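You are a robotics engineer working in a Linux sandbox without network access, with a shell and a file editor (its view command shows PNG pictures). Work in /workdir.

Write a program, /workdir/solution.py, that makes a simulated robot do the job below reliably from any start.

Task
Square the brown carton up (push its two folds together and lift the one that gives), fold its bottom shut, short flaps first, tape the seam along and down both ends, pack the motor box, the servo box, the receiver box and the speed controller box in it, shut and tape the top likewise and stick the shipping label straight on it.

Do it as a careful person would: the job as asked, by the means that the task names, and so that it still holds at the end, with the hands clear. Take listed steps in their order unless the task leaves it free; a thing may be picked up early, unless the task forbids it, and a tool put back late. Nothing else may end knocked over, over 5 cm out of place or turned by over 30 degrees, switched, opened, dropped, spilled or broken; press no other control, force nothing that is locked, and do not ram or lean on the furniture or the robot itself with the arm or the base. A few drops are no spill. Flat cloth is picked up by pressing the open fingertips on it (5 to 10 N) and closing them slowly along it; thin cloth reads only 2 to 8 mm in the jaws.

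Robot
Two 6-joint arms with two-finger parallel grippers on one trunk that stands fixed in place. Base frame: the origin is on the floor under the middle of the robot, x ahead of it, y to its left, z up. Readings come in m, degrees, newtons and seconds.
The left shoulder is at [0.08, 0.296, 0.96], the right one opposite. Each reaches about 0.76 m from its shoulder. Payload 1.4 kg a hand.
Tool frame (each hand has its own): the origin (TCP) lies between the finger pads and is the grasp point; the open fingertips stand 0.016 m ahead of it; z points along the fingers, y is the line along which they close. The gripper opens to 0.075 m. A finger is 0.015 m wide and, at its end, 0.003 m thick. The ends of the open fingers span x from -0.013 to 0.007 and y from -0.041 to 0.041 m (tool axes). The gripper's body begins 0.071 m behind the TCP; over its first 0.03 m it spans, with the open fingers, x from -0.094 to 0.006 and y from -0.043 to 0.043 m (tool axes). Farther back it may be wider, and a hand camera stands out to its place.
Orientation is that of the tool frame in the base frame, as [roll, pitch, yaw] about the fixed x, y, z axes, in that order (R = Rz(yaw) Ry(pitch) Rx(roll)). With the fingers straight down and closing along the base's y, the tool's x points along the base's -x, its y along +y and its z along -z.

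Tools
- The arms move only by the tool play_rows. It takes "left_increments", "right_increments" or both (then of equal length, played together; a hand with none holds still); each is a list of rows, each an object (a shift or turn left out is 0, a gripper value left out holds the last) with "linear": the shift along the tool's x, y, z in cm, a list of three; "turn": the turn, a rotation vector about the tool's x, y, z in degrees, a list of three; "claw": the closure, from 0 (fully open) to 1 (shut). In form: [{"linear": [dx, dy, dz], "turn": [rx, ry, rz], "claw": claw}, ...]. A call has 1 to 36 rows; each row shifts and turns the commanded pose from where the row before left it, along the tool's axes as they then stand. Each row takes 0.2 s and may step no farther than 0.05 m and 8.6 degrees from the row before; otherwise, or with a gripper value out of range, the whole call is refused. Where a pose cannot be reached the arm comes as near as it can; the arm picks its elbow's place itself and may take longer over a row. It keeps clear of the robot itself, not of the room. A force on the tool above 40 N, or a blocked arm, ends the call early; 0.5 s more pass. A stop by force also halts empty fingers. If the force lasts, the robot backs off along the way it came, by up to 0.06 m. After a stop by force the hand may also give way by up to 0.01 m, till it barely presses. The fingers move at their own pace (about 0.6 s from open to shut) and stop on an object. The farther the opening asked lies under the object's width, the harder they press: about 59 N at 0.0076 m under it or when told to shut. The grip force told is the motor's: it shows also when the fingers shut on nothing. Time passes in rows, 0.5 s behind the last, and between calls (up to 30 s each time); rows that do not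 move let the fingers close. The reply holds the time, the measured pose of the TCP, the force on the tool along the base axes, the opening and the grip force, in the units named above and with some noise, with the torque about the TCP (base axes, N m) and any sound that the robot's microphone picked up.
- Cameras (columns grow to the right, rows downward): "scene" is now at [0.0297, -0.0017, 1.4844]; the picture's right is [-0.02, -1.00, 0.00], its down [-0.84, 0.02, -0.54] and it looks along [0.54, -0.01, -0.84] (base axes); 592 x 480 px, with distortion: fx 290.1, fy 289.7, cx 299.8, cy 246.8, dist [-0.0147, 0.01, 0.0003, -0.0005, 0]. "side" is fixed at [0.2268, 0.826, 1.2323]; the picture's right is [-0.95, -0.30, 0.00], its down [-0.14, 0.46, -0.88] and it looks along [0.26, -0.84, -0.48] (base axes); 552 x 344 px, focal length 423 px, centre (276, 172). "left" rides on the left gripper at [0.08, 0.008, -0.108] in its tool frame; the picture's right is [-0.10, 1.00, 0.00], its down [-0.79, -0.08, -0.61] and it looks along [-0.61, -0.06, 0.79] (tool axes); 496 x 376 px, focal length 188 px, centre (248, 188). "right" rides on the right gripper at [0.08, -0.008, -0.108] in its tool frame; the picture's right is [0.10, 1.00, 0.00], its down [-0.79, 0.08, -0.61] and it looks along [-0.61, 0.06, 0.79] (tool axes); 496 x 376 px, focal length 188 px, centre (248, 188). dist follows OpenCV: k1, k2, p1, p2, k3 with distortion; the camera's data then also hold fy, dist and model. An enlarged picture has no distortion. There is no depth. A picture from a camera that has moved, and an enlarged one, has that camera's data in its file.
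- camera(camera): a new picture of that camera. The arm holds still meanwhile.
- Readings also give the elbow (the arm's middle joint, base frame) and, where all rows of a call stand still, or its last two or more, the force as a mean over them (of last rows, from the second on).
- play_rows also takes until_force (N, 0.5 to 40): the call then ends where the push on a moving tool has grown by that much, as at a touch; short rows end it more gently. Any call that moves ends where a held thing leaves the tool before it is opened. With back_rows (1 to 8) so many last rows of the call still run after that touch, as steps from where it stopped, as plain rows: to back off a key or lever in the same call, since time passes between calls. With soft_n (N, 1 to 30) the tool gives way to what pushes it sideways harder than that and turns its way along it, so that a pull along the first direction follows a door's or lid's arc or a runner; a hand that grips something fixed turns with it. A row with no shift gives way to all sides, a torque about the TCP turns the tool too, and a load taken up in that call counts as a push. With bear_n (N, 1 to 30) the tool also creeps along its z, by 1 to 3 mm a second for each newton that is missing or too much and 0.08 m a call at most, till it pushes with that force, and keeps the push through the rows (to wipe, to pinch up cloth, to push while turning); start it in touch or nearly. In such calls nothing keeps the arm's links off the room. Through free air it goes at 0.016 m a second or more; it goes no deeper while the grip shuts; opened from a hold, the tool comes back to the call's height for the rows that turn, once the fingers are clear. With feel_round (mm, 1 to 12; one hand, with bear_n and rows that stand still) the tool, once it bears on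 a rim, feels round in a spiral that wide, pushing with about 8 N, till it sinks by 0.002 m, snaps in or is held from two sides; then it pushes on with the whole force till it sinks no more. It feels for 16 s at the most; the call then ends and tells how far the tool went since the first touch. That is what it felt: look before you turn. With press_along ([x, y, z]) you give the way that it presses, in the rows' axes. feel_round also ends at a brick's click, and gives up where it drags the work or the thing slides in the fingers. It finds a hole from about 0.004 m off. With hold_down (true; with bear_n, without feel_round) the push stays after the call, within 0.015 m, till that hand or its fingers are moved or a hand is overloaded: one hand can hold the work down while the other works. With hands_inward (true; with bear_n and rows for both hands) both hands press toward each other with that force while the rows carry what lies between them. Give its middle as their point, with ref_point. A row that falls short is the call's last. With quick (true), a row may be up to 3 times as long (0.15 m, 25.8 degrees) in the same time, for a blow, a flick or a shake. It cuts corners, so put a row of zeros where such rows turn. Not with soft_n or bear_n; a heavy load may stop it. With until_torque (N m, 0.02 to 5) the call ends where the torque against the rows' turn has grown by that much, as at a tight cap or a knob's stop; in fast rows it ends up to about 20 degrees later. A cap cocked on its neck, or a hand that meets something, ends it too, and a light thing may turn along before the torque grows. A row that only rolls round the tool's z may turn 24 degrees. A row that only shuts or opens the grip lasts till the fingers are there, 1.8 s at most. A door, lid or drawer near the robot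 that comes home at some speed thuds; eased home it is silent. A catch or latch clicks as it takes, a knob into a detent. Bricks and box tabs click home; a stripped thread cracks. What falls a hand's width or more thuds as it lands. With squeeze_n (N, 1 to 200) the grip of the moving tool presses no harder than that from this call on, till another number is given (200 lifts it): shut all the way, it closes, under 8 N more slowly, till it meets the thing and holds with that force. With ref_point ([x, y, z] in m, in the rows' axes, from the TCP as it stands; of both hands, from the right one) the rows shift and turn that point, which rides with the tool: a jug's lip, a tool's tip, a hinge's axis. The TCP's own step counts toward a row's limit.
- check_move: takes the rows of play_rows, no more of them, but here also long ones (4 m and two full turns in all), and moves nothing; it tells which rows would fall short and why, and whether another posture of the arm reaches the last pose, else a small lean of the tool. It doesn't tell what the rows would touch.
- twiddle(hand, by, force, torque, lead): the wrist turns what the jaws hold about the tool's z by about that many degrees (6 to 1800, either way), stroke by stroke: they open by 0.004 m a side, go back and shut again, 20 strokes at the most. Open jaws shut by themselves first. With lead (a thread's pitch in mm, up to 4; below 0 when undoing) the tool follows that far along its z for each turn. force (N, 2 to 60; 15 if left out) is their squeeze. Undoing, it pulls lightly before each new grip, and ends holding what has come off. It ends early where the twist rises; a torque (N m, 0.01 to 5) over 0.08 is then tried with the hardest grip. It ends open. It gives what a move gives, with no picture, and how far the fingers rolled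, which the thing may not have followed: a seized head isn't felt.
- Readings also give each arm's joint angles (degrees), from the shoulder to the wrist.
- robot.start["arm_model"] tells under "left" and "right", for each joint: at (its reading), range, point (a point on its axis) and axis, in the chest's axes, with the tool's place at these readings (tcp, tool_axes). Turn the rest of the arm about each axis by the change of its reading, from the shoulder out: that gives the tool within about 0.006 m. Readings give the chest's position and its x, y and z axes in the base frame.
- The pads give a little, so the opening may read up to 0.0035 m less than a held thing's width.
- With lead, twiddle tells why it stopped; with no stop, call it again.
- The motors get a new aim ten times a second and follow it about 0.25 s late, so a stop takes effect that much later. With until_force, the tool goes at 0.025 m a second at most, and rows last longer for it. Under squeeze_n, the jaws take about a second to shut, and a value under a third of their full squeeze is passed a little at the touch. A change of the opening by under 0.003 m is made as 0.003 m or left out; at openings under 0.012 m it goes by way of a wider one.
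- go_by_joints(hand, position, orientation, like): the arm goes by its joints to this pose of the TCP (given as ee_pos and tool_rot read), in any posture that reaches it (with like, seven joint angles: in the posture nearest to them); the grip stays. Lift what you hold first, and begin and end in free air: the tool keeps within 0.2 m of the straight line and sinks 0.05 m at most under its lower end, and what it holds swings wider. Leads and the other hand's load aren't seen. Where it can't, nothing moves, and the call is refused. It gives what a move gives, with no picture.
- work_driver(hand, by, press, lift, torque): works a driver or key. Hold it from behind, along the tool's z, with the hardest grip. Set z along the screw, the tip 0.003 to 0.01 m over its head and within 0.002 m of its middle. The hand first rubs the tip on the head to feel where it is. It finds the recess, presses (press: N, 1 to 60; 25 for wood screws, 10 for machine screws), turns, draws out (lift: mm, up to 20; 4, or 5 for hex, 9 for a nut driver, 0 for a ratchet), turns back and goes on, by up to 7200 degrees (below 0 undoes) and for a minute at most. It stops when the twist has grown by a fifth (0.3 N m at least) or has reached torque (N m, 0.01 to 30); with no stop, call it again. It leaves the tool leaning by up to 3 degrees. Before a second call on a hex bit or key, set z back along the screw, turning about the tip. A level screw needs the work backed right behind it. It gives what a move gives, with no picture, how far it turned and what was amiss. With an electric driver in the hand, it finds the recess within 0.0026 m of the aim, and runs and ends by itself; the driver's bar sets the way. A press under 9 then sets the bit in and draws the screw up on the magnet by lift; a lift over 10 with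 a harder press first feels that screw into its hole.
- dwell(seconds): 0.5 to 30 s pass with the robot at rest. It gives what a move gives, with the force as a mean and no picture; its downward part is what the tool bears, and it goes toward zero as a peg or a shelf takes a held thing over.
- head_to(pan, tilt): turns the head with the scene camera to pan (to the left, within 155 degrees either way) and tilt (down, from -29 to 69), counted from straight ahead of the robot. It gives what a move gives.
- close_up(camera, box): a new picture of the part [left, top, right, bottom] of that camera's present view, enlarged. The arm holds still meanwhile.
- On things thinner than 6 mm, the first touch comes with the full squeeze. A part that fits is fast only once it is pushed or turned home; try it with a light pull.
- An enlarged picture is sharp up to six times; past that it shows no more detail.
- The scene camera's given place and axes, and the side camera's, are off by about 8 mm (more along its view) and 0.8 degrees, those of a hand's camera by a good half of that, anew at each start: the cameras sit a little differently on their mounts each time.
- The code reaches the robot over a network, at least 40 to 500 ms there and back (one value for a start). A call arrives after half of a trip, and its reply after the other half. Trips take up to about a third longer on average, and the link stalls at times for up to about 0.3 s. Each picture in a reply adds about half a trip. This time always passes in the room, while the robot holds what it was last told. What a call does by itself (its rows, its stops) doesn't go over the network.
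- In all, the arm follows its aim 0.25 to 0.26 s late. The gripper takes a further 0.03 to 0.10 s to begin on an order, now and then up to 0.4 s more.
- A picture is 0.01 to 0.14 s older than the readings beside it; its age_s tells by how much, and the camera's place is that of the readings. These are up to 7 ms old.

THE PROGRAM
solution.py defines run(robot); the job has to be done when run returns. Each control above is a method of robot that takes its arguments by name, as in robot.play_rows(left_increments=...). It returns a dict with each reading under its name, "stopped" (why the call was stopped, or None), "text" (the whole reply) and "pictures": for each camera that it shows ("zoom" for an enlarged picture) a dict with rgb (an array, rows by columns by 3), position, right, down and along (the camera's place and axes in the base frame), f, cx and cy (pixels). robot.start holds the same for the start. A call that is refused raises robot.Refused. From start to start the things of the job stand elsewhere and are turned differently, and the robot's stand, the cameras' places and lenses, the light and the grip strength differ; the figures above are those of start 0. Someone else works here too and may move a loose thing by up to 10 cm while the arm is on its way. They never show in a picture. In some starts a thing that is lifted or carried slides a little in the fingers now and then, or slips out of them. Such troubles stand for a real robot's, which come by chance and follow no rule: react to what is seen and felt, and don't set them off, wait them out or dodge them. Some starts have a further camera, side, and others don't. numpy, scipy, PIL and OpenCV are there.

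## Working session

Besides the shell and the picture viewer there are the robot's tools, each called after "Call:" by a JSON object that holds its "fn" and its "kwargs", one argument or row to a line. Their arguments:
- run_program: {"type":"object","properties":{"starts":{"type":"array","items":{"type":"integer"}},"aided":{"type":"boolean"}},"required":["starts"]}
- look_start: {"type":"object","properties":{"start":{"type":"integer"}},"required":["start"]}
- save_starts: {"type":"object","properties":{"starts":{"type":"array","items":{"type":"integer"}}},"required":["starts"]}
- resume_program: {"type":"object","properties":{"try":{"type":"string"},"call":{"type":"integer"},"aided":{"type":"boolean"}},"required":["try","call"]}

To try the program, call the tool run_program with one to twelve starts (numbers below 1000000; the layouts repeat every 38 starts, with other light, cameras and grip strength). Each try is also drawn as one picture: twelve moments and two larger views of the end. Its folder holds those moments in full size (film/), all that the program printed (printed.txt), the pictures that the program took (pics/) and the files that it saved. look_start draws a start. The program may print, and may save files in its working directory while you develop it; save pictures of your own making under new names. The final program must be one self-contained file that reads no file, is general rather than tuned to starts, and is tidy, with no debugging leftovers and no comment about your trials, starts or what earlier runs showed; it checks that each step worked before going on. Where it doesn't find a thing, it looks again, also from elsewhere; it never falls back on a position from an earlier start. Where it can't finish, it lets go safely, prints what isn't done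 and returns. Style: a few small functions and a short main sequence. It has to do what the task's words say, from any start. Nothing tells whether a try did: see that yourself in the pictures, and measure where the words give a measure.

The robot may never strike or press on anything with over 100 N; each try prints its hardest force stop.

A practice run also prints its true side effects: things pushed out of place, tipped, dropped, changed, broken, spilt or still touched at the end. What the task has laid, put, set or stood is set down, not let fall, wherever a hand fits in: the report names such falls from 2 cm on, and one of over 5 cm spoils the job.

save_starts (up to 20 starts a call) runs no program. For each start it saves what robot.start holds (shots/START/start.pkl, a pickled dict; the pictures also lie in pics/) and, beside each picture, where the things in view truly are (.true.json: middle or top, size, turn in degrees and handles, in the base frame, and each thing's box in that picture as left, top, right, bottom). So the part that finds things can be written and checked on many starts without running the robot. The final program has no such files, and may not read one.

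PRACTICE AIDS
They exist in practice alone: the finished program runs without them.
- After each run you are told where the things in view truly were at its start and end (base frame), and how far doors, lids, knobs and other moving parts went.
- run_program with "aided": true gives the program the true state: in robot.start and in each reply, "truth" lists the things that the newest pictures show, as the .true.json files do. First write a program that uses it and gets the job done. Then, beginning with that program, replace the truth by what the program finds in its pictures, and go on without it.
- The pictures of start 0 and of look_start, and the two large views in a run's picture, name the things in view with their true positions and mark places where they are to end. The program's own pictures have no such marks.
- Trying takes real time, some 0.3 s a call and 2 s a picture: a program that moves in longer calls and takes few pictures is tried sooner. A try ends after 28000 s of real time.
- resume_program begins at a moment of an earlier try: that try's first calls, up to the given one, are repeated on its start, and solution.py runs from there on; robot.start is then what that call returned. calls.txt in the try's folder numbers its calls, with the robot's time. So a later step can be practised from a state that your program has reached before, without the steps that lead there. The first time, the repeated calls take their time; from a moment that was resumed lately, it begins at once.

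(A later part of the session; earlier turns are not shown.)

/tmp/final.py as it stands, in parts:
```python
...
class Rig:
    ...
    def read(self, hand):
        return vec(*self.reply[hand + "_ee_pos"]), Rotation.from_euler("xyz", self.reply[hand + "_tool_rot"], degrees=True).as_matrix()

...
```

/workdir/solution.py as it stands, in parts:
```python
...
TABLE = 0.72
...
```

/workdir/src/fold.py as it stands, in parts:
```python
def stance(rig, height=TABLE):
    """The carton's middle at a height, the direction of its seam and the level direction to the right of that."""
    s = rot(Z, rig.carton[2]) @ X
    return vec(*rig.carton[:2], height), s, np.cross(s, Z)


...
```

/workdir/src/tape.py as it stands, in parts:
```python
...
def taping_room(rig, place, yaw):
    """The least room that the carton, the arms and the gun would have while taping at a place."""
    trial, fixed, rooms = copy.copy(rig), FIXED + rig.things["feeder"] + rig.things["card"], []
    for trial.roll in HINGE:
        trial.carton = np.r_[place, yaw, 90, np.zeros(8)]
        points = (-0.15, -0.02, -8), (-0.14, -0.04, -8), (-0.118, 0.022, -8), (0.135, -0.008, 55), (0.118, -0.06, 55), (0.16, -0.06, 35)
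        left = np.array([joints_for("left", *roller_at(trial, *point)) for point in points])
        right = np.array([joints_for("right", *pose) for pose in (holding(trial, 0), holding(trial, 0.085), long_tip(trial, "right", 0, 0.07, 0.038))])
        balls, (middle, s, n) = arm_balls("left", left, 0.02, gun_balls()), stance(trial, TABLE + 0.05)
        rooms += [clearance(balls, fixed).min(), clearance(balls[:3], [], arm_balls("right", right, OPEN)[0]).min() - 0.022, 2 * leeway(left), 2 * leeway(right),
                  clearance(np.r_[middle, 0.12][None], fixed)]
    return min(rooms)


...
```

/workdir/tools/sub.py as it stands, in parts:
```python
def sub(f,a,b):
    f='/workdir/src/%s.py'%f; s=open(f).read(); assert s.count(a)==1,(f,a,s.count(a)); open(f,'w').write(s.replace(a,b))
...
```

```bash
cd /workdir; cat src/fold.py; cat /tmp/dry.out | cut -c1-200
```

```text
def stance(rig, height=TABLE):
    """The carton's middle at a height, the direction of its seam and the level direction to the right of that."""
    s = rot(Z, rig.carton[2]) @ X
    return vec(*rig.carton[:2], height), s, np.cross(s, Z)


def expect(rig, place=None, yaw=None, roll=None, angles={}):
    """Notes how the carton should stand after a move. angles: new values of shear and flaps by their index."""
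    x = rig.carton.copy()
    x[:2], x[2] = x[:2] if place is None else place[:2], x[2] if yaw is None else yaw
    x[list(angles)] = list(angles.values())
    note_carton(rig, x, rig.roll if roll is None else roll)


def come_to_carton(rig, poses, openings={}):
    """Takes one or both hands to poses near the carton, and makes sure that it is still there."""
    for hand in sorted(poses, reverse=True):
        rig.travel(hand, poses[hand], opening=openings.get(hand, 0))
    before = rig.carton
    if follow_carton(rig, 0.11) > 0.012:
        raise Trouble("the carton has been moved")
    note_carton(rig, before, rig.roll)


def drag_flat(rig, goal):
    """Slides the flat carton toward a goal under two fingertips, as upright as the reach allows, lest they dig in."""
    start = rig.carton

    def tip(hand, part, height=0.0, force=0 * Z):
        x = start + part * (goal - start)
        place = vec(*x[:2], TABLE + 0.009 + height) + rot(Z, x[2] - start[2]) @ spots[hand]
        return loaded(hand, at(place, leaning(180 - splay * SIDE[hand], tilt, 0)), force)
    found = []
    for (splay, tilt), near, shift, turn in itertools.product(((0, 10), (0, 20), (20, 30), (45, 38)), (0, 0.03, 0.06), (0, -0.04, 0.04), (0, -20, 20)):
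        spots = {hand: vec(-near, shift, 0) + 0.085 * SIDE[hand] * rot(Z, turn) @ Y for hand in HANDS}
        if (np.abs(np.array(list(spots.values())) @ rot(Z, start[2]))[:, :2] < (0.16, 0.11)).all():
            room = 0.012
            for part in (0, 0.35, 0.7, 1):
                balls = [rig.balls(hand, rig.joints(hand, tip(hand, part)), 0) for hand in HANDS]
                room = min(room, clearance(balls[0], [], balls[1][0])[0] / 2, *[rig.ease(hand, [tip(hand, part), tip(hand, part, 0.04)], 0, ["table", "carton", OTHER[hand]]) for hand in HANDS])
                found += [(room + 0.01 * part - tilt / 9000 - near / 90, spots, splay, tilt, part)] * (part > 0)
    _, spots, splay, tilt, part = max(found, key=lambda f: f[0])
    come_to_carton(rig, {hand: tip(hand, 0, 0.04) for hand in HANDS})
    pull = {hand: 6 * unit(tip(hand, part)[0] - tip(hand, 0)[0] + 1e-6) - 8 * Z for hand in HANDS}
    ways = {hand: [tip(hand, 0, 0.008), tip(hand, 0, 0, -8 * Z), *[tip(hand, t * part, 0, pull[hand]) for t in np.linspace(0.1, 1, 7)],
                   tip(hand, part, 0, -4 * Z), tip(hand, part, 0.04)] for hand in HANDS}
    end = start + part * (goal - start)
    expect(rig, end, end[2])
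    must(rig, ways, step=0.012)


def lay_straight(rig):
    def straight():
        x = find_carton(rig)
        return np.abs(x[:2] - goal[:2]).max() < 0.025 and abs(x[2] - 90) < 8 and squaring_room(rig, x) > min(0.003, squaring_room(rig, goal) - 0.015)
    goal = flat_goal(rig)
    persist(rig, straight, lambda: drag_flat(rig, goal), "the flat carton does not come to lie straight", 6)


def fold_tips(x, off, height=0.0):
    """Poses of the shut fingertips so far outside the flat carton's two folds."""
    axes = rot(Z, x[2] - 90)
    return {hand: at(vec(*x[:2], TABLE + 0.002 + height) + SIDE[hand] * (0.18 + off) * axes[:, 1], axes @ rot(Z, swing) @ rot(X, tilt) @ DOWN)
            for hand, swing, tilt in (("left", 10, -40), ("right", 0, 53))}


def push_folds(rig, higher):
    """Pushes the two folds together, lifts the right one, and leads it on past square so that the creases take a set."""
    middle, s, n = stance(rig)
    level, stop = rot(Z, rig.carton[2] - 90) @ DOWN, fold_tips(rig.carton, 0)["left"][1]
    off = {"left": 0.007, "right": 0.02}
    come_to_carton(rig, {hand: fold_tips(rig.carton, off[hand], 0.035)[hand] for hand in HANDS})
    must(rig, {hand: [fold_tips(rig.carton, off[hand], height)[hand] for height in (0.008, -0.004)] for hand in HANDS}, step=0.005)
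    floor = {hand: rig.tip(hand)[2] + 0.00013 * rig.force(hand)[2] for hand in HANDS}
    anchor = vec(*rig.tip("left")[:2], floor["left"])

    def left(force):
        return loaded("left", at(anchor, stop), -force * unit(0.6 * s + Z))

    def right(angle, tilt, lift, force, beyond=0.0):
        place = anchor - (0.21 + 0.15 * cosd(angle) + beyond) * s + (0.15 * sind(angle) + floor["right"] - floor["left"] + lift) * Z
        return loaded("right", at(place, rot(n, tilt) @ level), force)

    def pushing(*steps):
        return {"left": [left(6 + 0.5 * push) for _, push, _, _ in steps],
                "right": [right(angle, tilt, lift, push * unit((0.21 + 0.15 * cosd(angle)) * s - (0.15 * sind(angle) + lift) * Z)) for angle, push, tilt, lift in steps]}
    # the fold gives only to a fingertip that meets it between its two layers
    lift = higher
    for beyond in (0.027, 0.019, 0.012, 0.005):
        must(rig, {"left": [left(8)], "right": [right(0, 53, lift, 0 * Z, beyond)]})
        lift += 0.8 * (floor["right"] + higher - rig.tip("right")[2])
    must(rig, {"right": [right(0, 53, lift, 0 * Z, -0.003)]}, step=0.004)
    expect(rig, middle + 0.07 * s, angles={3: 85})
    must(rig, pushing((2, 8, 53, 0.001), (2, 16, 53, 0.016), (5, 20, 55, 0.026), (15, 17, 55, 0.021), (30, 11, 55, 0.016), (45, 7, 55, 0.016)), step=0.008)
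    if not rig.move(pushing((60, 5, 55, 0.011), (75, 4, 50, 0.006), (90, 4, 45, 0.001), (100, 4, 40, -0.002)), step=0.008, until_force=22):
        rig.move({"right": [right(angle, 53, 0.016, 0 * Z) for angle in (60, 45, 30, 15)] + [right(0, 53, 0.01, 0 * Z, 0.03)]}, step=0.012)
        expect(rig, middle, angles={3: 2})
        raise Trouble("the fold has not given")
    must(rig, {"right": [right(100, 35, 0.002, 3 * s - 8 * Z, 0.006)]}, step=0.004)
    must(rig, {"left": [at(anchor + 0.02 * s + 0.03 * Z, stop), at(anchor + 0.06 * s + 0.1 * Z, rot(n, 10) @ stop)]})
    park(rig, ["left"])
    must(rig, {"right": [right(angle, 35, 0.002, 3 * s - 8 * Z, 0.006) for angle in (110, 120, 130, 142)]}, step=0.008)
    rig.reply = rig.robot.dwell(seconds=15)
    must(rig, {"right": [right(angle, 35, 0.005, -8 * Z, 0.006) for angle in range(140, 79, -10)] + [right(80, 35, 0.04, 0 * Z, 0.02)]}, step=0.012)


def rack(rig, last):
    """Leads the upper wall over to an angle under one fingertip, holds it there and lets it come back."""
    middle, s, _ = stance(rig)
    first = rig.carton[3]

    def top(angle, height=0.0, force=0 * Z):
        place = middle + (0.075 * cosd(first) + 0.04 - 0.15 * cosd(angle)) * s + (0.15 * sind(angle) + 0.007 + height) * Z
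        return loaded("left", at(place, leaning(160, 20, 0)), force)
    rig.travel("left", top(first, 0.04), opening=0)
    must(rig, {"left": [top(angle, 0, 2 * np.sign(last - first) * s - 8 * Z) for angle in np.linspace(first, last, 9)]}, step=0.008)
    rig.reply = rig.robot.dwell(seconds=15)
    must(rig, {"left": [top(angle, 0.002, -8 * Z) for angle in np.linspace(last, 88, 8)] + [top(88, 0.04)]}, step=0.01)


def square_up(rig):
    heights, angles = itertools.cycle((0.006, 0.0045, 0.0075)), itertools.chain([112], itertools.count(146, 4))

    def act():
        if rig.carton[3] < 8:
            lay_straight(rig)
            push_folds(rig, next(heights))
        else:
            rack(rig, min(next(angles), 160))
    persist(rig, lambda: find_carton(rig, [(3, np.arange(2, 110, 2))])[3] > 83, act, "the carton does not square up", 6)


def wall_tip(hand, place, yaw, off=0.0, force=0.0):
    """A shut fingertip at an end wall. The right hand turns along, or the finger's flank would meet the wall."""
    out, swing = SIDE[hand] * rot(Z, yaw) @ X, (yaw - 90) * (hand == "right")
    return loaded(hand, at(place + (0.1126 + off) * out, leaning(105 * SIDE[hand] + swing / 2, 45, 20 + swing)), -force * out)


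def carry(rig, way, goal, roll):
    """Takes the carton by its end walls between two fingertips, on which it can turn, and leads them through places and yaws."""
    def tips(*steps):
        return {hand: [up(wall_tip(hand, *where, off, force), max(off - 0.015, 0)) for where, off, force in steps] for hand in HANDS}
    # till its bottom is taped, the carton shears under a firm pinch
    pinch = 15 if rig.carton[4:6].min() > 85 else 10
    come_to_carton(rig, first_of(tips((way[0], 0.032, 0))))
    must(rig, tips((way[0], 0.012, 0), (way[0], -0.002, 0), (way[0], 0, pinch)), step=0.006)
    must(rig, tips((way[1], 0, pinch)), step=0.005)
    if np.linalg.norm(rig.tip("left") - rig.tip("right")) > 0.203:
        expect(rig, goal, way[-1][1], roll)
    else:
        way = way[:1] * 3
    must(rig, tips(*[(where, 0, pinch) for where in way[2:]], (way[-1], 0, 0), (way[-1], 0.025, 0)), step=0.012)


def slide_way(start, yaw, goal, goal_yaw):
    return [(start + (vec(*goal[:2], start[2]) - start) * t, yaw + (goal_yaw - yaw) * t) for t in np.linspace(0, 1, 7)]


def move_carton(rig, goal, yaw, slack=0.012, twist=4):
    """Slides and turns the standing carton to a place. One that stands far off is taken nearer to its front."""
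    def there():
        x = find_carton(rig)
        return np.linalg.norm(x[:2] - goal) < slack and abs(x[2] - yaw) < twist

    def way(nearer):
        middle, _, n = stance(rig, HINGE[rig.roll] - 0.025)
        return slide_way(middle - nearer * n, rig.carton[2], goal + nearer * (rot(Z, yaw) @ Y)[:2], yaw)

    def reach(way):
        return min(0.004, *[rig.ease(hand, [up(wall_tip(hand, *way[0], 0.032), 0.017)], 0, ["carton", OTHER[hand]]) for hand in HANDS])
    persist(rig, there, lambda: carry(rig, max(map(way, (0, 0.025, 0.05)), key=reach), goal, rig.roll), "the carton does not come to its place")


def tip_over(rig, goal):
    """Rolls the carton a quarter turn away from the robot, over its far edge, and slides it to a place."""
    near, high, depth, tall = {90: (0.055, 0.155, 0.0785, 0.1265), 180: (0.035, 0.0865, 0.0525, 0.0785)}[rig.roll]
    middle, s, n = stance(rig, TABLE + high)
    back, foot = near + depth, max(0.33, rig.edges[0] + 0.03)
    way = [(middle - near * n, rig.carton[2])]
    if abs(rig.carton[2] - 90) > 15:
        way = slide_way(*way[0], vec(foot + 0.01, goal[1]), 90)
    (start, yaw), balance = way[-1], np.degrees(np.arctan2(back, high))
    arc = [vec(foot + high * sind(t) - back * cosd(t), goal[1], TABLE + high * cosd(t) + back * sind(t))
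           for t in np.r_[np.linspace(0, balance, 5)[1:], np.linspace(balance, 90, 5)[1:]]]
    way += [(vec(*(start + (arc[3] - start) * t)[:2], p[2] + 0.008 * t), yaw + (90 - yaw) * t) for t, p in zip((0.08, 0.38, 0.7, 1), arc)]
    # the edge may have stayed behind, so the arc runs out wide
    way += [(p + 0.009 * k * X, 90) for k, p in enumerate(arc[4:])] + [(arc[-1] + vec(0.03, 0, -0.005), 90), (vec(goal[0] + high - tall, goal[1], arc[-1][2] - 0.002), 90)]
    carry(rig, way, goal, rig.roll + 90)


def flap_way(rig, goal, hand, splay, pitch):
    """Poses at the lying carton's upper long flap as it rolls onto its far end. The hand turns along from the given pitch on."""
    middle, s, n = stance(rig)
    foot, way = middle + 0.126 * n, []
    grip = -0.23 * n - 0.075 * cosd(rig.carton[3]) * s + (0.005 + 0.15 * sind(rig.carton[3])) * Z
    for roll in (0, pitch / 2, *np.linspace(pitch, 90, 7)):
        part = max(roll - pitch, 0) / (90 - pitch)
        turn = rot(Z, part * (90 - rig.carton[2]))
        place = foot + part * (vec(goal[0] - 0.0785, goal[1], TABLE) - foot) + 0.014 * (part > 0) * Z + turn @ rot(s, roll) @ grip
        way.append((place, turn @ rot(s, max(roll, pitch)) @ frame(cosd(splay) * n - sind(splay) * SIDE[hand] * s, x=SIDE[hand] * s)))
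    return [drawn_back(way[0], 0.06), *way, up(way[-1], -0.012)]


def raise_by_flap(rig, goal):
    """Lifts the lying carton's near end on one finger till its flap can be gripped, and stands it on its far end."""
    if rig.carton[3] < 73:
        square_up(rig)
    ways = [(hand, flap_way(rig, goal, hand, splay, pitch), pitch) for hand in HANDS for splay in (45, 30) for pitch in (28, 36, 44)]
    hand, way, _ = max(ways, key=lambda w: min(rig.ease(*w[:2], 0.04, ["carton"]), 0.018) - w[2] / 1500)
    come_to_carton(rig, {hand: way[0]}, {hand: 0.04})
    must(rig, {hand: way[1:4]}, step=0.012)
    rig.grip(hand, 0)
    expect(rig, goal, 90, 90)
    must(rig, {hand: way[4:]}, step=0.015, turn=4)
    rig.grip(hand, 0.04)
    must(rig, {hand: [(drawn_back(way[-1], 0.07)[0], rot(Y, -15) @ way[-1][1])]})


def roll_to(rig, roll, goal):
    def there():
        find_carton(rig, rolls=[roll - 90, roll])
        return rig.roll == roll
    persist(rig, there, lambda: (tip_over if rig.roll else raise_by_flap)(rig, goal), "the carton does not tip over")


def unshear(rig):
    """Takes the standing carton by its two short flaps, and sets them square to its sides."""
    def grips(*steps):
        return {hand: [at(place + height * Z + 0.1068 * SIDE[hand] * rot(Z, yaw) @ X, rot(Z, yaw + skew - 90) @ rot(Y, -30) @ DOWN)
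                       for place, yaw, skew, height in steps] for hand in HANDS}
    now = stance(rig, HINGE[90] + 0.025)[0], rig.carton[2], rig.carton[3] - 90
    goal = vec(*rolling_place(rig), now[0][2]), 90
    come_to_carton(rig, first_of(grips((*now, 0.07))), {hand: OPEN for hand in HANDS})
    must(rig, grips((*now, 0)), step=0.015)
    must(rig, grips((*now, 0)), claw=1)
    expect(rig, *goal, angles={3: 90, 6: 0, 7: 0})
    must(rig, grips((*now, 0.006), (*goal, -now[2] / 3, 0.006)), step=0.01, turn=3)
    rig.reply = rig.robot.dwell(seconds=5)
    must(rig, grips((*goal, 0, 0.006), (*goal, 0, 0.001)), step=0.005, turn=3)
    must(rig, grips((*goal, 0, 0.001)), claw=0.5)
    must(rig, grips((*goal, 0, 0.07)), step=0.02)


def set_square(rig):
    """Sees to it that the open carton stands square and straight before the robot."""
    def square():
        x = find_carton(rig)
        return abs(x[3] - 90) < 5 and abs(x[2] - 90) < 12 and np.linalg.norm(x[:2] - rolling_place(rig)) < 0.03
    if rig.roll == 90 and rig.carton[6:8].max() < 45:
        persist(rig, square, lambda: unshear(rig), "the carton does not stay square")
    else:
        move_carton(rig, rolling_place(rig) if rig.roll == 90 else packing_place(rig), 90, 0.03, 12)


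def stand_up(rig):
    roll_to(rig, 90, rolling_place(rig))
    set_square(rig)


def flap_spot(hinge, inward, angle, radius, off):
    """A place so far along a flap that is folded in by an angle, and so far off its outer face."""
    return hinge + radius * (sind(angle) * inward + cosd(angle) * Z) + off * (sind(angle) * Z - cosd(angle) * inward)


def short_tips(rig, *steps):
    """Poses of both hands' open fingers at the short flaps. steps: angle, lean, radius and distance from the flap."""
    top, s, _ = stance(rig, HINGE[rig.roll] - 0.0035)
    return {hand: [at(flap_spot(top - 0.105 * inward, inward, angle, radius, off), frame(inward * sind(lean) - Z * cosd(lean), x=-inward))
                   for angle, lean, radius, off in steps] for hand in HANDS for inward in [-SIDE[hand] * s]}


def first_of(ways):
    return {hand: way[0] for hand, way in ways.items()}


def upper_flaps(rig, kind):
    """The indices of the upper pair of long (0) or short (2) flaps among the carton's values."""
    return [(4 if rig.roll == 90 else 8) + kind + k for k in (0, 1)]


def flap_angles(rig, kind, low, high):
    return find_carton(rig, [(k, np.arange(low, high, 3.0)) for k in upper_flaps(rig, kind)])[upper_flaps(rig, kind)]


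def expect_flaps(rig, kind, angle):
    expect(rig, angles=dict.fromkeys(upper_flaps(rig, kind), angle))


def fold_short_flaps(rig):
    """Folds both short flaps in, far past level, and holds them there till they stay about level."""
    def act():
        set_square(rig)
        least = rig.carton[upper_flaps(rig, 2)].min()
        under = [(-80, 40, 0.115, 0.01), (-80, 40, 0.075, 0.01), (-70, 40, 0.065, 0.012)] if least < -25 else [(least, 40, 0.066, 0.03)]
        fold = [(angle, 40, 0.058, 0.006) for angle in (-45, -20, 0, 20, 45, 70, 90) if angle > least - 6]
        over = [(110, 40, 0.058), (125, 36, 0.055)] + ([(150, 28, 0.05), (158, 18, 0.05)] if rig.roll == 90 else [(140, 30, 0.05), (152, 24, 0.05)])
        come_to_carton(rig, first_of(short_tips(rig, *under)), {hand: OPEN for hand in HANDS})
        must(rig, short_tips(rig, *under, *fold[:1]), step=0.02)
        expect_flaps(rig, 2, 86)
        must(rig, short_tips(rig, *fold[1:]), step=0.013)
        if min(rig.force(hand)[2] for hand in HANDS) > 14:
            expect_flaps(rig, 2, 20)
            raise Trouble("the short flaps jam")
        must(rig, short_tips(rig, *[(*step, 0.006) for step in over]), step=0.015)
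        rig.reply = rig.robot.dwell(seconds=15)
        must(rig, short_tips(rig, *[(*step, 0.012) for step in over[::-1]], (90, 40, 0.058, 0.012), (65, 40, 0.058, 0.012), (30, 40, 0.07, 0.04)), step=0.02)
    persist(rig, lambda: flap_angles(rig, 2, -75, 110).min() > 72, act, "the short flaps do not stay down", 3)


def spread_short_flaps(rig):
    """Bends the short top flaps outward, so that a hand can get in."""
    def act():
        least = rig.carton[10:].max()
        inside = short_tips(rig, (least, 40, 0.058, -0.034))
        come_to_carton(rig, {hand: up(way[0], 0.035) for hand, way in inside.items()}, {hand: OPEN for hand in HANDS})
        steps = [(angle, 40, 0.058, off) for angle, off in ((0, -0.022), (-20, -0.014), (-40, -0.008), (-60, -0.005), (-80, -0.005), (-100, -0.005), (-112, -0.005))]
        must(rig, {hand: inside[hand] + way for hand, way in short_tips(rig, *[step for step in steps if step[0] < least + 10]).items()}, step=0.015)
        expect_flaps(rig, 2, -62)
        rig.reply = rig.robot.dwell(seconds=3)
        must(rig, short_tips(rig, *[(angle, 40, 0.058, -0.008) for angle in (-100, -80, -60)], (-55, 40, 0.058, -0.04)), step=0.02)
    persist(rig, lambda: flap_angles(rig, 2, -90, 30).max() < -48, act, "the top flaps do not stay open", 3)


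def spread_long_flaps(rig):
    """Bends the long top flaps a little outward, so that the short ones will pass. Flanks push their edges, since tips may dig in."""
    def flanks(*steps):
        top, s, n = stance(rig, HINGE[rig.roll])
        hands = (("left", -n, frame(0.15 * n - 0.42 * s - 0.9 * Z, x=-rot(Z, -25) @ n), vec(-0.022, 0, -0.005)),
                 ("right", n, rot(s, -25) @ frame(s * sind(40) - Z * cosd(40), x=-s), vec(0, 0.008, -0.02)))
        return {hand: [loaded(hand, at(flap_spot(top - 0.0768 * inward, inward, angle, radius, off), R, point), -push * inward, point)
                       for angle, radius, off, push in steps] for hand, inward, R, point in hands}

    def act():
        come_to_carton(rig, first_of(flanks((0, 0.13, -0.02, 0))))
        must(rig, flanks((0, 0.075, -0.02, 0), (0, 0.075, 0, 0), (-10, 0.075, 0, 5), (-23, 0.075, 0, 7)), step=0.01)
        expect_flaps(rig, 0, -12)
        rig.reply = rig.robot.dwell(seconds=3)
        must(rig, flanks((-10, 0.075, 0, 0), (0, 0.08, -0.015, 0), (0, 0.13, -0.02, 0)), step=0.015)
    persist(rig, lambda: flap_angles(rig, 0, -36, 20).max() < -2, act, "the long top flaps do not stay open", 3)


def long_tip(rig, hand, angle, radius=0.061, off=0.004, push=0.0, down=0.0):
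    """A hand's aim at its long flap: the left with one open finger, the right with the shut ones."""
    top, s, n = stance(rig, HINGE[rig.roll])
    inward, lean = SIDE[hand] * n, rot(Z, -120) @ s
    R = frame(n * sind(25) - Z * cosd(25), x=-s) if hand == "left" else frame(-lean * sind(55) - Z * cosd(55), x=lean)
    point = TIP + 0.039 * np.sign(R[:, 1] @ n) * (hand == "left") * Y
    return loaded(hand, at(flap_spot(top - 0.0768 * inward, inward, angle, radius, off), R, point), push * inward - down * Z, point)


def crease_long_flaps(rig):
    """Folds each long flap down while the other hand steadies the carton. They spring back about half way."""
    tip = functools.partial(long_tip, rig)
    arc = ((8, 3.5, 0), (24, 5.5, 1), (40, 5, 3), (58, 3, 4.5), (75, 1.5, 6))
    first = min(0, *rig.carton[upper_flaps(rig, 0)])
    come_to_carton(rig, {hand: tip(hand, first, 0.07, 0.038 + first / 2000) for hand in HANDS}, {"left": OPEN})
    must(rig, {hand: [tip(hand, first, radius, 0.02), tip(hand, 0, radius)] for hand, radius in (("left", 0.061), ("right", 0.028))}, step=0.02)
    expect_flaps(rig, 0, 55)
    must(rig, {"left": [tip("left", angle, push=push, down=down) for angle, push, down in arc] + [tip("left", 90, 0.066, down=10)],
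               "right": [tip("right", 0, 0.028, push=push) for _, push, _ in arc] + [tip("right", 0, 0.028)]}, step=0.006)
    must(rig, {"right": [tip("right", 0, 0.028, 0.012), tip("right", 0, off=0.012), tip("right", 0)]}, step=0.02)
    must(rig, {"right": [tip("right", angle, push=push, down=down) for angle, push, down in arc] + [tip("right", 90, 0.056, down=7)],
               "left": [tip("left", 90, 0.066, push=push, down=10) for _, push, _ in arc] + [tip("left", 90, 0.066, down=7)]}, step=0.008)
    rig.reply = rig.robot.dwell(seconds=10)
    must(rig, {hand: [up(rig.pose(hand), 0.075)] for hand in HANDS})


def fold_long_flaps(rig):
    def act():
        move_carton(rig, rig.station, rig.seam)
        crease_long_flaps(rig)
    persist(rig, lambda: flap_angles(rig, 0, -30, 90).min() > 38, act, "the long flaps do not fold")
1 calls 370 cpu 9 4 tape_seam:arms -5(start_strip/roll_tape) tape_seam:arms -7(start_strip/roll_tape)
0 calls 384 cpu 13 5 lay_strai:fixed -2(lay_straight/drag_flat) tape_seam:arms -5(start_strip/roll_tape) tape_seam:arms -7(start_strip/roll_tape)
2 calls 365 cpu 10 4 tape_seam:arms -4(start_strip/roll_tape) tape_seam:arms -6(start_strip/roll_tape)
3 calls 351 cpu 8 3 tape_seam:arms -5(start_strip/roll_tape) tape_seam:arms -7(start_strip/roll_tape)
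4 calls 357 cpu 10 3 tape_seam:arms -5(start_strip/roll_tape) tape_seam:arms -7(start_strip/roll_tape)
5 calls 369 cpu 14 4 tape_seam:arms -5(start_strip/roll_tape) pack:motor  0(take_box/pick_up) tape_seam:arms -7(start_strip/roll_tape)
6 calls 339 cpu 8 2 square_up:feeder 1(square_up/push_folds) tape_seam:arms -5(start_strip/roll_tape) tape_seam:arms -7(start_strip/roll_tape)
```

```bash
cd /workdir; python3 - <<'E'
exec(open('/workdir/tools/sub.py').read())
sub('fold.py','''    middle, s, n = stance(rig, TABLE + high)
''','''    middle, _, n = stance(rig, TABLE + high)
''') if False else None
E
head -20 tools/sub.py; sed -i 's/    middle, s, n = stance(rig, TABLE + high)/    middle, _, n = stance(rig, TABLE + high)/' src/fold.py
sed -i 's/        balls, (middle, s, n) = arm_balls("left", left, 0.02, gun_balls()), stance(trial, TABLE + 0.05)/        balls, middle = arm_balls("left", left, 0.02, gun_balls()), stance(trial, TABLE + 0.05)[0]/' src/tape.py
cat src/boxes.py src/label.py
```

```text
def sub(f,a,b):
    f='/workdir/src/%s.py'%f; s=open(f).read(); assert s.count(a)==1,(f,a,s.count(a)); open(f,'w').write(s.replace(a,b))
def redef(f,name,new):
    import re
    f='/workdir/src/%s.py'%f; s=open(f).read()
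    m=re.search(r'^def %s\(.*?(?=^\n\n(?:def|class|#|[A-Z]) ?|\Z)'%name,s,re.S|re.M); assert m,name
    s=s[:m.start()]+(new.strip('\n')+'\n' if new else '')+s[m.end()+(0 if new else 2):]; open(f,'w').write(s)
def add(f,new):
    open('/workdir/src/%s.py'%f,'a').write('\n\n'+new.strip('\n')+'\n')


def back_off(rig):
    """Takes both hands away from whatever they touch."""
    for hand in HANDS:
        p, R = rig.pose(hand)
        ways = [(p + d, R) for d in (0.05 * unit(Z - R[:, 2]), 0.04 * Z, -0.04 * R[:, 2])]
        ways = [(p, rot(Y, -lean) @ R) for lean in (0, 15) for p, R in ways if margin(rig.joints(hand, (p, rot(Y, -lean) @ R))) > 0][:3]
        if ways and rig.room(hand)(rig.joints(hand, (p, R)))[0] < 0.02:
            rig.move({hand: [max(ways, key=lambda pose: rig.ease(hand, [pose]))]}, step=0.015)


def persist(rig, done, act, what, tries=4):
    """Acts till a thing is seen to be done, and lets go first where something has gone wrong."""
    upset = False
    for attempt in range(tries + 1):
        try:
            if upset:
                let_go(rig)
            if done():
                return
            if attempt < tries:
                act()
            upset = False
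        except Trouble as trouble:
            print("Once more, since %s." % trouble)
            upset = True
    raise Trouble(what)


def let_go(rig):
    """Backs off, and puts what a hand still holds back where it came from."""
    back_off(rig)
    for hand in list(rig.taken):
        if rig.gap(hand) > 0.005:
            set_down(rig, hand, rig.taken[hand])
        release(rig, hand, 0)


def must(rig, ways, **options):
    if not rig.move(ways, **options):
        raise Trouble("a hand was stopped")


def box_grip(block, lean, along=0.0, tilt=0.0):
    middle, axes, half = block
    return at(middle + (half[2] - 0.015) * Z + along * axes[:, 0], axes @ rot(X, tilt) @ rot(Y, -lean) @ DOWN)


def box_balls(block):
    middle, axes, half = block
    return np.column_stack([middle + np.vstack([CUBE, CUBE * (0, 1, 1)]) * (half - 0.01) @ axes.T, np.full(16, 0.012)])


def grip_ease(rig, hand, name, block, *way, spare=0.0):
    """The room and the reach that a hand has at a box, even if this lies so much farther off."""
    pose = box_grip(block, *way)
    over = pose[0] + 0.07 * Z + spare * unit(pose[0] - vec(0.06, 0.3 * SIDE[hand], TABLE)), pose[1]
    room = rig.ease(hand, [up(pose, 0.002), up(pose, 0.03), over], 2 * block[2][1] + 0.02, [name, OTHER[hand]])
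    # the robot keeps a margin of its own round its body
    return room if room < -0.01 else min(room, clearance(rig.balls(hand, rig.joints(hand, pose)), FIXED)[0] - 0.012)


def best_grip(rig, hand, name, block, ways=None):
    """The easiest way (heading, lean, offset, tilt) for a hand to take a box, or None. A box taken askew turns in the jaws."""
    middle, axes, half = block
    skews, spare = ([0], 0.006) if ways else ([0, -14, 14, -28, 28], 0.0)
    ways = ways or [(lean, along, tilt) for tilt in (0, -10, 10, -20, 20) for along in (0, 0.02 - half[0]) for lean in (0, 10, 20, 30, 40, 45, 50)]
    best, found = -9, None
    for way, skew, turn in itertools.product(ways, skews, (0, 180)):
        cost = way[0] / 400 - 10 * way[1] + abs(way[2]) / 40 + abs(skew) / 50
        if 1 - cost > best and (way[1] == 0 or abs(skew) < 20):
            room = grip_ease(rig, hand, name, (middle, axes @ rot(Z, turn + skew), half), *way, spare=spare)
            if room > 0.001 and min(room / 0.007, 1) - cost > best:
                best, found = min(room / 0.007, 1) - cost, (heading(axes[:, 0]) + turn + skew, *way)
    return found


def take_box(rig, hand, name, yaw, *way):
    """Picks a box up, after a last look with the hand's own camera."""
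    middle, axes, half = rig.seen[name]
    rig.travel(hand, up(box_grip((middle, rot(Z, yaw), half), *way), 0.07 - way[0] / 2000), opening=min(2 * half[1] + 0.024, OPEN))
    found = refit_box(rig.picture(hand, middle, 0.12), name, rig.seen[name])
    block = found and (found[0], rot(Z, yaw) @ axes.T @ found[1], half)
    if found is None or grip_ease(rig, hand, name, block, *way) < -0.008:
        raise Trouble("the %s has been moved" % name)
    pose, held, balls = box_grip(block, *way), box_grip(block, *way[:2]), box_balls(block)
    pick_up(rig, hand, name, pose, np.column_stack([(balls[:, :3] - held[0]) @ held[1], balls[:, 3]]), 2 * half[1] - 0.001, GENTLE)
    must(rig, {hand: [up(pose, 0.06)]}, step=0.02)
    check_hold(rig, hand, name, *way[:2], 0.02)


def check_hold(rig, hand, name, lean, along, slack):
    """Looks at the box in the fingers, and tells how far along its length it lies from where it should."""
    (p, R), half = rig.pose(hand), rig.seen[name][2]
    place, turn = box_grip((np.zeros(3), LEVEL, half), lean, along)
    axes = R @ turn.T
    slide = spot_slide(rig.picture(hand), name, (p - axes @ place, axes, half))
    if slide is None or abs(slide) > slack:
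        raise Trouble("the %s lies badly in the fingers" % name)
    return slide


def release(rig, hand, by):
    rig.weight[hand], rig.load[hand] = (0.0, TIP), ()
    rig.taken.pop(hand, None)
    rig.grip(hand, min(rig.gap(hand) + by, OPEN), squeeze_n=FULL)


def set_down(rig, hand, pose):
    rig.travel(hand, up(pose, 0.07), [up(pose, 0.03)])
    rig.settle({hand: up(pose, 0.03)})
    rig.move({hand: [up(rig.aim(hand), -0.03)]}, step=0.012)
    release(rig, hand, 0.016)
    rig.move({hand: [up(rig.aim(hand), 0.07)]}, step=0.025)


def pick_up(rig, hand, name, pose, balls, width, squeeze):
    """Comes down on a thing from just over it, and grips it. balls: its shape in the tool's axes."""
    must(rig, {hand: [up(pose, 0.04)]})
    rig.settle({hand: up(pose, 0.04)})
    must(rig, {hand: [up(rig.aim(hand), -0.04)]}, step=0.012, until_force=20)
    rig.grip(hand, 0, squeeze_n=squeeze)
    if abs(rig.gap(hand) - width) > 0.008:
        release(rig, hand, 0.02)
        raise Trouble("the %s is not in the fingers" % name)
    rig.things.pop(name, None)
    rig.load[hand], rig.taken[hand] = balls, pose


def free_spots(rig, hand, name, wish, suits):
    """Blocks where the hand can set a box down with room round it, and the lean that it needs, the nearest to a wish first."""
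    half = rig.seen[name][2]
    others = [block for other, parts in rig.things.items() if other not in (name, "table") for block in parts]
    for spot in table_spots(rig, wish, 0.035):
        if clearance(np.r_[spot + 0.02 * Z, half[1]][None], others) > 0.02:
            pan = heading(spot - vec(0.06, 0.3 * SIDE[hand], 0))
            for turn in (0, -30, 30, -60, 60):
                block = spot + half[2] * Z, rot(Z, pan + turn), half
                if clearance(box_balls(block), others) > 0.02 and suits(block):
                    yield block


def shift_box(rig, name, wishes):
    """Moves a box on the table. wishes: a hand, where it would best put the box, and a test of the place, in the order preferred."""
    for (hand, wish, suits), ways in itertools.product(wishes, (None, [(40, 0.0, 0)])):
        grip = best_grip(rig, hand, name, rig.seen[name], ways)
        for block in free_spots(rig, hand, name, wish, suits) if grip else ():
            if grip_ease(rig, hand, name, block, *grip[1:3]) > 0.001:
                park(rig, [OTHER[hand]])
                take_box(rig, hand, name, *grip)
                set_down(rig, hand, box_grip(block, *grip[1:3]))
                return note(rig, name, block)


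def rolling_place(rig):
    return vec(max(0.405, rig.edges[0] + 0.085), 0.03)


def squaring_room(rig, x, but=()):
    """The room and the reach that are left when the flat carton is squared at a place."""
    tips = min(rig.ease(hand, [pose], 0, ["table", "carton", OTHER[hand], *but]) for hand, pose in fold_tips(x, 0.02).items())
    farthest = rig.joints("right", at(vec(*x[:2], TABLE + 0.094) + 0.11 * rot(Z, x[2]) @ X, rot(Z, x[2] - 90) @ rot(X, 35) @ DOWN))
    fixed = rig.things["feeder"] + rig.things["tape gun"] + rig.things["card"]
    return min(tips, leeway(farthest[None]), clearance(np.column_stack([flat_rim(x), np.zeros(len(flat_rim(x)))]), fixed))


def flat_goal(rig):
    """The values of the flat carton at the nearest place where it can be squared."""
    near = max(0.355, rig.edges[0] + 0.075)
    goals = [np.r_[x, y, 90, rig.carton[3:]] for x in np.arange(near, max(near, 0.42) + 0.001, 0.01) for y in np.arange(-0.08, 0.09, 0.01)]
    return max(goals, key=lambda x: min(squaring_room(rig, x, BOXES), 0.022) - 0.02 * np.linalg.norm(x[:2] - rig.carton[:2]))


def flat_rim(x):
    grid = np.array(list(itertools.product(np.linspace(-0.18, 0.18, 10), np.linspace(-0.127, 0.127, 8), [0])))
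    return vec(x[0], x[1], TABLE + 0.004) + grid @ rot(Z, x[2]).T


def work_space(rig):
    """Blocks that the carton and the hands need on the table."""
    goal = flat_goal(rig)
    way = [rig.carton + (goal - rig.carton) * t for t in np.linspace(0.25, 1, 4)]
    blocks = [(vec(*x[:2], TABLE), rot(Z, x[2]), vec(0.19, 0.135, 0.1)) for x in way]
    blocks.append((vec(goal[0] + 0.025, goal[1] - 0.215, TABLE), LEVEL, vec(0.095, 0.11, 0.1)))
    return blocks + [(vec(*place, TABLE), rot(Z, t), vec(0.175, 0.075, 0.1)) for t in (0, 45, 90, 135) for place in (rolling_place(rig), rig.station)]


def clear_table(rig):
    """Moves the boxes that are in the way, or that only the left hand reaches, to the right."""
    def in_reach(block, name, ways=None):
        return best_grip(rig, "right", name, block, ways or [(lean, 0.0, 0) for lean in (10, 30, 50)])

    def aside(block, by=0.0):
        return clearance(box_balls(block), space) > by

    def astray():
        park(rig)
        blocks = {name: find(rig, name) for name in BOXES}
        return [name for name, block in blocks.items() if not aside(block) or not best_grip(rig, "right", name, block)]

    def shift():
        for name in astray():
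            if shift_box(rig, name, [("right", vec(0.36, -0.34), lambda block: aside(block, 0.012) and in_reach(block, name)),
                                     ("left", vec(0.45, -0.2), lambda block: in_reach(block, name))]):
                return
    choose_station(rig)
    space = work_space(rig)
    persist(rig, lambda: not astray(), shift, "there is no room for the carton", 9)


def label_grip(label, swing, bend, back=0.0, height=0.0):
    """The left hand's pose with one fingertip over and one under the label's near end, which it bends up."""
    middle, axes = label
    return at(middle + axes @ vec(-0.044 - back, 0, height), axes @ rot(Y, bend) @ rot(Z, swing) @ frame(X, y=Z))


def label_place(rig):
    top, s, n = stance(rig, HINGE[270] + 0.002)
    return top - 0.012 * s - 0.022 * n, rot(Z, rig.carton[2])


def least_bend(rig, label, swing):
    """The least bend of the label with which the hand has room at the feeder."""
    for bend in range(10, 46, 5):
        if rig.ease("left", [label_grip(label, swing, bend, *step) for step in ((-0.005, 0), (0.03, 0), (0.02, 0.09))], 0.024, ["right", "feeder"]) > 0.008:
            return bend
    return 50


def take_label(rig):
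    """Pinches the label's end where it stands out over the feeder and peels it off. Tells the fingers' swing."""
    park(rig)
    label = find(rig, "label")
    swing = min(range(-15, -41, -5), key=lambda swing: least_bend(rig, label, swing) + abs(swing + 25) / 2)
    rig.travel("left", label_grip(label, swing, least_bend(rig, label, swing), 0.02, 0.09), opening=0.024)
    near = spot_label(rig.picture("left", label[0], 0.12))
    if near is None or np.linalg.norm(near[0] - label[0]) > 0.03:
        raise Trouble("the label has been moved")
    grip = functools.partial(label_grip, note(rig, "label", near), swing, least_bend(rig, near, swing))
    must(rig, {"left": [grip(0.025, 0.03), grip(0.025)]}, step=0.02)
    rig.settle({"left": grip(0.025)})
    must(rig, {"left": [(rig.aim("left")[0] + 0.025 * near[1][:, 0], rig.aim("left")[1])]}, step=0.01)
    rig.grip("left", 0)
    must(rig, {"left": [grip(0, 0.01), grip(0.01, 0.03), grip(0.02, 0.09)]}, step=0.008)
    rig.load["left"] = np.array([(*(TIP + rot(Y, swing) @ vec(side, -0.15 * far, far)), 0.02) for side in (-0.025, 0.025) for far in (0.03, 0.06, 0.09)])
    return swing


def rubbing(rig, along, across, height=0.0, force=0.0):
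    """The right hand's aim with its shut fingertips at a place on the label."""
    (middle, axes), lean = label_place(rig), rot(Z, rig.carton[2] - 118) @ X
    return loaded("right", at(middle + axes @ vec(along, across, 0.003 + height), frame(-Z * cosd(42) - lean * sind(42), x=lean)), -force * Z)


def steadying(rig, height, force=0.0):
    """The left hand's aim with its shut fingertips on the carton, beyond the label."""
    top, s, n = stance(rig, HINGE[270] + 0.005)
    return loaded("left", at(top + 0.088 * s - 0.045 * n + height * Z, leaning(rig.carton[2] + 90, 40, rig.carton[2] - 90)), -force * Z)


def stick_label(rig):
    """Lays the label down, far end first, presses that end on, lets go of the other and rubs it all down."""
    swing = take_label(rig)

    def grip(back, height):
        return label_grip(label_place(rig), swing, 33, back, height)
    for _ in range(3):
        rig.travel("left", grip(-0.025, 0.09))
        if follow_carton(rig, 0.11) < 0.012:
            break
    rig.settle({"left": grip(-0.025, 0.09)})
    must(rig, {"left": [grip(-0.025, 0.065), grip(-0.015, 0.045), grip(-0.006, 0.025), grip(0, 0.007)]}, step=0.008)
    rig.load["left"] = ()
    rig.travel("right", rubbing(rig, 0.035, 0, 0.04), opening=0)
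    must(rig, {"right": [rubbing(rig, 0.035, 0, 0.005), rubbing(rig, 0.035, 0, 0, 6)]}, step=0.01)
    rig.grip("left", 0.012)
    must(rig, {"left": [grip(0.026, 0.01), grip(0.03, 0.07)]}, step=0.008)
    rig.travel("left", steadying(rig, 0.04), opening=0)
    must(rig, {"left": [steadying(rig, 0.005), steadying(rig, 0, 14)]}, step=0.01)
    strokes = (-0.046, 0), (-0.046, 0.024), (0.046, 0.024), (0.046, -0.024), (-0.046, -0.024)
    must(rig, {"right": [rubbing(rig, *spot, 0, 6) for spot in strokes] + [rubbing(rig, *strokes[-1], 0.05)]}, step=0.012)
    must(rig, {"left": [steadying(rig, 0.05)]}, step=0.012)


def label_skew(rig):
    """By how many degrees the label on the carton is turned against the seam, or None if there is none."""
    find_carton(rig)
    top = stance(rig, HINGE[270] + 0.002)[0]
    label = spot_label(rig.picture("scene", top, 0.16), top[2])
    if label is not None and np.linalg.norm(label[0] - top) < 0.07:
        return abs(wrap(heading(label[1][:, 0]) - rig.carton[2], 90))


def label_carton(rig):
    move_carton(rig, rig.station, rig.seam, 0.025, 8)
    persist(rig, lambda: label_skew(rig) is not None, lambda: stick_label(rig), "the label is not on the carton", 3)
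    if (label_skew(rig) or 0) > 8:
        raise Trouble("the label has stuck askew")
```

```bash
cd /workdir; cat src/look.py; cat /tmp/dry.out | cut -c1-200 | tail -n +8
```

```text
def panel_block(panel):
    middle, u, v = panel
    return middle, np.column_stack([unit(u), unit(v), unit(np.cross(u, v))]), vec(np.linalg.norm(u), np.linalg.norm(v), 0.002)


def note(rig, name, found):
    """Remembers where a thing is, and the blocks that the arms must keep out of."""
    rig.seen[name] = found
    if name == "tape gun":
        rig.things[name] = [(found[0] + found[1] @ middle, found[1], half) for middle, half in GUN_BLOCKS]
    elif name == "label":
        rig.things["feeder"] = [(found[0] + found[1] @ vec(0.015, 0, -0.037), found[1], vec(0.073, 0.06, 0.039))]
    else:
        rig.things[name] = [found]
    return found


def park(rig, hands=HANDS):
    for hand in hands:
        if np.abs(joints_for(hand, *rig.pose(hand)) - AWAY).max() > 8:
            rig.travel(hand, pose_at(hand, AWAY))


def table_views(rig):
    park(rig)
    return [rig.picture("scene", vec(x, y, TABLE), 0.36) for x, y in ((0.43, -0.22), (0.47, 0.1), (0.47, 0.45))]


def other_views(rig):
    """Pictures of the whole table, from the head and then from each hand."""
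    yield from table_views(rig)
    for x, y in itertools.product((0.3, 0.68), (-0.3, -0.05, 0.2, 0.5)):
        yield rig.picture("scene", vec(x, y, TABLE), 0.26)
    for hand, y in itertools.product(HANDS, (0.35, 0.1)):
        rig.travel(hand, (vec(0.3, y * SIDE[hand], 1.02), rot(Y, -20) @ DOWN))
        pic = rig.picture(hand)
        park(rig)
        yield pic


def find(rig, name, pictures=None):
    """Looks for the gun, the label or a box: in the pictures given or where it was last, and then elsewhere."""
    spot = {"tape gun": spot_gun, "label": spot_label}.get(name, lambda pic: spot_box(pic, name))
    if pictures is None:
        pictures = [rig.picture("scene", rig.things.get(name, [rig.seen[name]])[0][0], 0.24 if name == "tape gun" else 0.16)]
    for pic in itertools.chain(pictures, other_views(rig)):
        found = spot(pic)
        # what seems to lie behind the instruction card or in the label's feeder is only print
        screens = rig.things["card"] + rig.things.get("feeder", []) * (name in BOXES)
        if found is not None and clearance(np.linspace([*pic["position"], 0], [*found[0], 0], 200), screens) > -0.005:
            return note(rig, name, found)
    raise Trouble("the %s is not to be seen" % name)


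def note_carton(rig, x, roll):
    rig.carton, rig.roll = x, roll
    rig.things["carton"] = [panel_block(panel) for panel in carton_panels(x, roll)]


def carton_edges(rig, reach):
    place = vec(*rig.carton[:2], TABLE + 0.05)
    return Edges(rig.picture("scene", place, 0.26 + reach / 2), place)


def fit_carton(rig, edges, reach, turn, free=(), rolls=None):
    """How well the carton's edges are borne out, with its values and roll, for the best fit near those expected."""
    def moved(x, way):
        # a lying carton is fitted by its upper wall, which is best seen, so that this stays in place as the shear is tried
        return np.r_[x[:2] + way * (roll == 0) * 0.075 * cosd(x[3]) * vec(cosd(x[2]), sind(x[2])), x[2:]]

    def shape(x):
        return carton_panels(moved(x, 1), roll)
    starts, fits = [rig.carton.copy() for _ in range(4 if free else 1)], []
    for (index, values), k in itertools.product(free, (1, 2, 3)):
        starts[k][index] = values[(len(values) - 1) * (k - 1) * 2 // 5]
    for roll in rolls or [rig.roll]:
        x, score, share = edges.fit(shape, [moved(x, -1) for x in starts], reach, turn, free)
        if free and roll == 0 and x[3] > 40:
            x = edges.fit(shape, [np.r_[x[:3], spot_shear(edges.pic, x), x[4:]]], 0.01, 2)[0]
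        fits.append((score, share, moved(x, 1), roll))
    return max(fits, key=lambda f: f[0])[1:]


def find_carton(rig, free=(), rolls=None):
    """Looks at the carton with the arms out of the way. free: index and trial values of its shear or flaps."""
    park(rig)
    if rig.carton[3] > 60 and all(index != 3 for index, _ in free):
        free = [(3, np.arange(86, 95, 2) if rig.carton[4:6].min() > 85 else np.arange(56, 111, 2)), *free]
    fits = []
    for reach, turn, enough in ((0.04, 15, 0.09), (0.15, 50, 0.065), (0.25, 90, 0.05)):
        fits.append(fit_carton(rig, carton_edges(rig, reach), reach, turn, free, rolls))
        share, x, roll = max(fits, key=lambda f: f[0])
        if share > enough and (reach > 0.04 or np.linalg.norm(x[:2] - rig.carton[:2]) < 0.03):
            note_carton(rig, x, roll)
            return x
    raise Trouble("the carton does not stand as it should")


def follow_carton(rig, reach):
    """Looks at the carton past the arms, and tells how far it has shifted."""
    before, edges = rig.carton, carton_edges(rig, reach)
    near, far = fit_carton(rig, edges, 0.01, 4), fit_carton(rig, edges, reach, 10)
    share, x, roll = far if far[0] > max(1.5 * near[0], 0.03) else near
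    if share > 0.025:
        note_carton(rig, x, roll)
    return np.linalg.norm(rig.carton[:2] - before[:2])


def survey(rig):
    pictures = table_views(rig)
    table = next(filter(None, (spot_table(rig.picture("scene", vec(0.5, 0.1, TABLE), half)) for half in (0.8, 0.7, 0.9))), None)
    if table is None:
        raise Trouble("the table and its instruction card are not to be seen")
    rig.edges, rig.things["card"] = table[0], [table[1]]
    for name in ("tape gun", "label", *BOXES):
        find(rig, name, pictures)
    middle = vec(0.47, 0.1, TABLE)
    edges, flat = Edges(pictures[1], middle), functools.partial(carton_panels, roll=0)
    rough = edges.slide(flat, np.r_[middle[:2], 90, 2, np.zeros(8)], 0.2, 0.005, np.arange(-180, 180, 1.5), 0)[0][1]
    note_carton(rig, edges.fit(flat, [rough], 0.01, 2)[0], 0)
    rig.things["bench"] = side_bench(*rig.edges[:2])
    rig.things.pop("unknown", None)


def fingertip_misfit(pic, pose, gap, pixels):
    """In millimetres."""
    tips = pose[0] + ((FINGER[:4].mean(axis=0) + gap / 2 * Y) * [(1, -1, 1), (1, 1, 1)]) @ pose[1].T
    return ((project(pic, tips) - pixels) * 1000 * pixel_size(pic, pose[0])).ravel()


def show_fingers(rig, hand):
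    """Shows the open fingers to the head camera in many postures, and sets the hand's own camera by them."""
    sightings = []
    for posture in SHOWN:
        rig.travel(hand, pose_at(hand, vec(*posture)), opening=OPEN)
        pose, gap = rig.pose(hand), rig.gap(hand)
        pic = rig.picture("scene", pose[0], 0.11)
        pixels = spot_fingertips(pic, pose, gap, 36)
        if pixels is not None:
            sightings.append((hand, rig.posture(hand, rig.read(hand)), pic, gap, pixels))
        if not rig.mount[hand].any():
            own = rig.picture(hand, pose[0] + pose[1] @ TIP, 0.065)
            pixels = spot_fingertips(own, pose, gap, 14)
            if pixels is not None:
                rig.mount[hand] = least_squares(lambda e: np.r_[fingertip_misfit(remounted(own, e, pose, pose), pose, gap, pixels) / 0.3,
                                                                e / CAMERA_DOUBT * 2], np.zeros(6)).x
    park(rig, [hand])
    if len(sightings) < 7:
        raise Trouble("the %s fingers are not to be seen" % hand)
    return sightings


def adjust(rig, sightings, touches):
    """Fits the head camera's place and the arms' errors to the fingertips seen and the table felt."""
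    def misfit(x):
        error = dict(zip(HANDS, x[6:].reshape(2, 9)))
        seen = [fingertip_misfit(remounted(pic, x[:6]), true_pose(hand, q, error[hand]), *rest) for hand, q, pic, *rest in sightings]
        felt = [1000 * (lowest(true_pose(hand, q, error[hand])) - height) for hand, q, height in touches]
        usual = [1000 * (true_pose(hand, q + sag(hand, q), error[hand])[0] - pose_at(hand, q)[0]) - USUAL_SHIFT for hand in HANDS for q in [USUAL]]
        return np.r_[np.ravel(seen) / 0.6, np.ravel(felt) / 0.6, np.ravel(usual) / 2.5, x / np.r_[CAMERA_DOUBT, ARM_DOUBT, ARM_DOUBT]]
    x = least_squares(misfit, np.zeros(24), method="lm").x
    x = least_squares(misfit, x, loss="soft_l1", f_scale=2, max_nfev=8).x
    rig.mount["scene"], rig.error = x[:6], dict(zip(HANDS, x[6:].reshape(2, 9)))


def lowest(pose):
    """The height of the lowest corner of the shut fingertips."""
    return pose[0][2] + (np.vstack([FINGER[:4], FINGER[:4] * (1, -1, 1)]) @ pose[1][2]).min()


def table_spots(rig, wish, edge=0.04):
    """Places on the table, the nearest to a wish first."""
    front, right, left = rig.edges
    spots = np.array(list(itertools.product(np.arange(front + edge, 0.66, 0.015), np.arange(right + edge, left - edge, 0.015), [TABLE])))
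    return spots[np.argsort(np.linalg.norm(spots[:, :2] - wish[:2], axis=1))]


def feel_down(rig, hand, pose, first):
    """Lowers the hand in small steps from so far over a pose till it bears on something. Tells how far the arm has given."""
    rig.move({hand: [up(pose, first)]})
    idle = rig.force(hand)[2]
    for height in np.arange(first - 0.0025, -0.026, -0.0025):
        if rig.reply["stopped"]:
            break
        rig.move({hand: [up(pose, height)]})
        if rig.force(hand)[2] > idle + 8:
            return 0.0012 * (rig.force(hand)[2] - idle) * np.sum((pose[0][:2] - (0.06, 0.3 * SIDE[hand])) ** 2)
    raise Trouble("the table is not to be felt")


def touch_table(rig, hand, wish):
    """Sets the shut fingertips lightly on a free spot of the table. Tells the posture and the height that it stands for."""
    for spot in table_spots(rig, wish):
        pose = at(spot, rot(Z, heading(spot - vec(0.06, 0.3 * SIDE[hand], 0))) @ rot(Y, -120 * max(wish[0] - 0.4, 0)) @ DOWN)
        if rig.ease(hand, [pose, up(pose, 0.05)], 0, ["table"]) > 0.03:
            rig.travel(hand, up(pose, 0.05), opening=0)
            give = feel_down(rig, hand, pose, 0.018)
            touch = hand, rig.posture(hand, rig.read(hand)), TABLE - give
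            rig.move({hand: [up(pose, 0.05)]})
            return [touch]
    return []


def calibrate(rig):
    rig.reply = rig.robot.head_to(pan=10, tilt=55)
    rig.things["unknown"] = UNKNOWN
    park(rig)
    rig.view = rig.picture("scene")
    sightings = [sighting for hand in HANDS for sighting in show_fingers(rig, hand)]
    adjust(rig, sightings, [])
    survey(rig)
    touches = []
    for hand in HANDS:
        touches += touch_table(rig, hand, vec(0.3, 0.33 * SIDE[hand])) + touch_table(rig, hand, vec(0.58, 0.15 * SIDE[hand]))
        park(rig, [hand])
    adjust(rig, sightings, touches)
    survey(rig)
    rig.ready = True
7 calls 353 cpu 9 3 tape_seam:arms -4(start_strip/roll_tape) tape_seam:arms -6(start_strip/roll_tape)
8 calls 357 cpu 9 3 tape_seam:arms -5(start_strip/roll_tape) pack:motor  0(take_box/pick_up) tape_seam:arms -7(start_strip/roll_tape)
```

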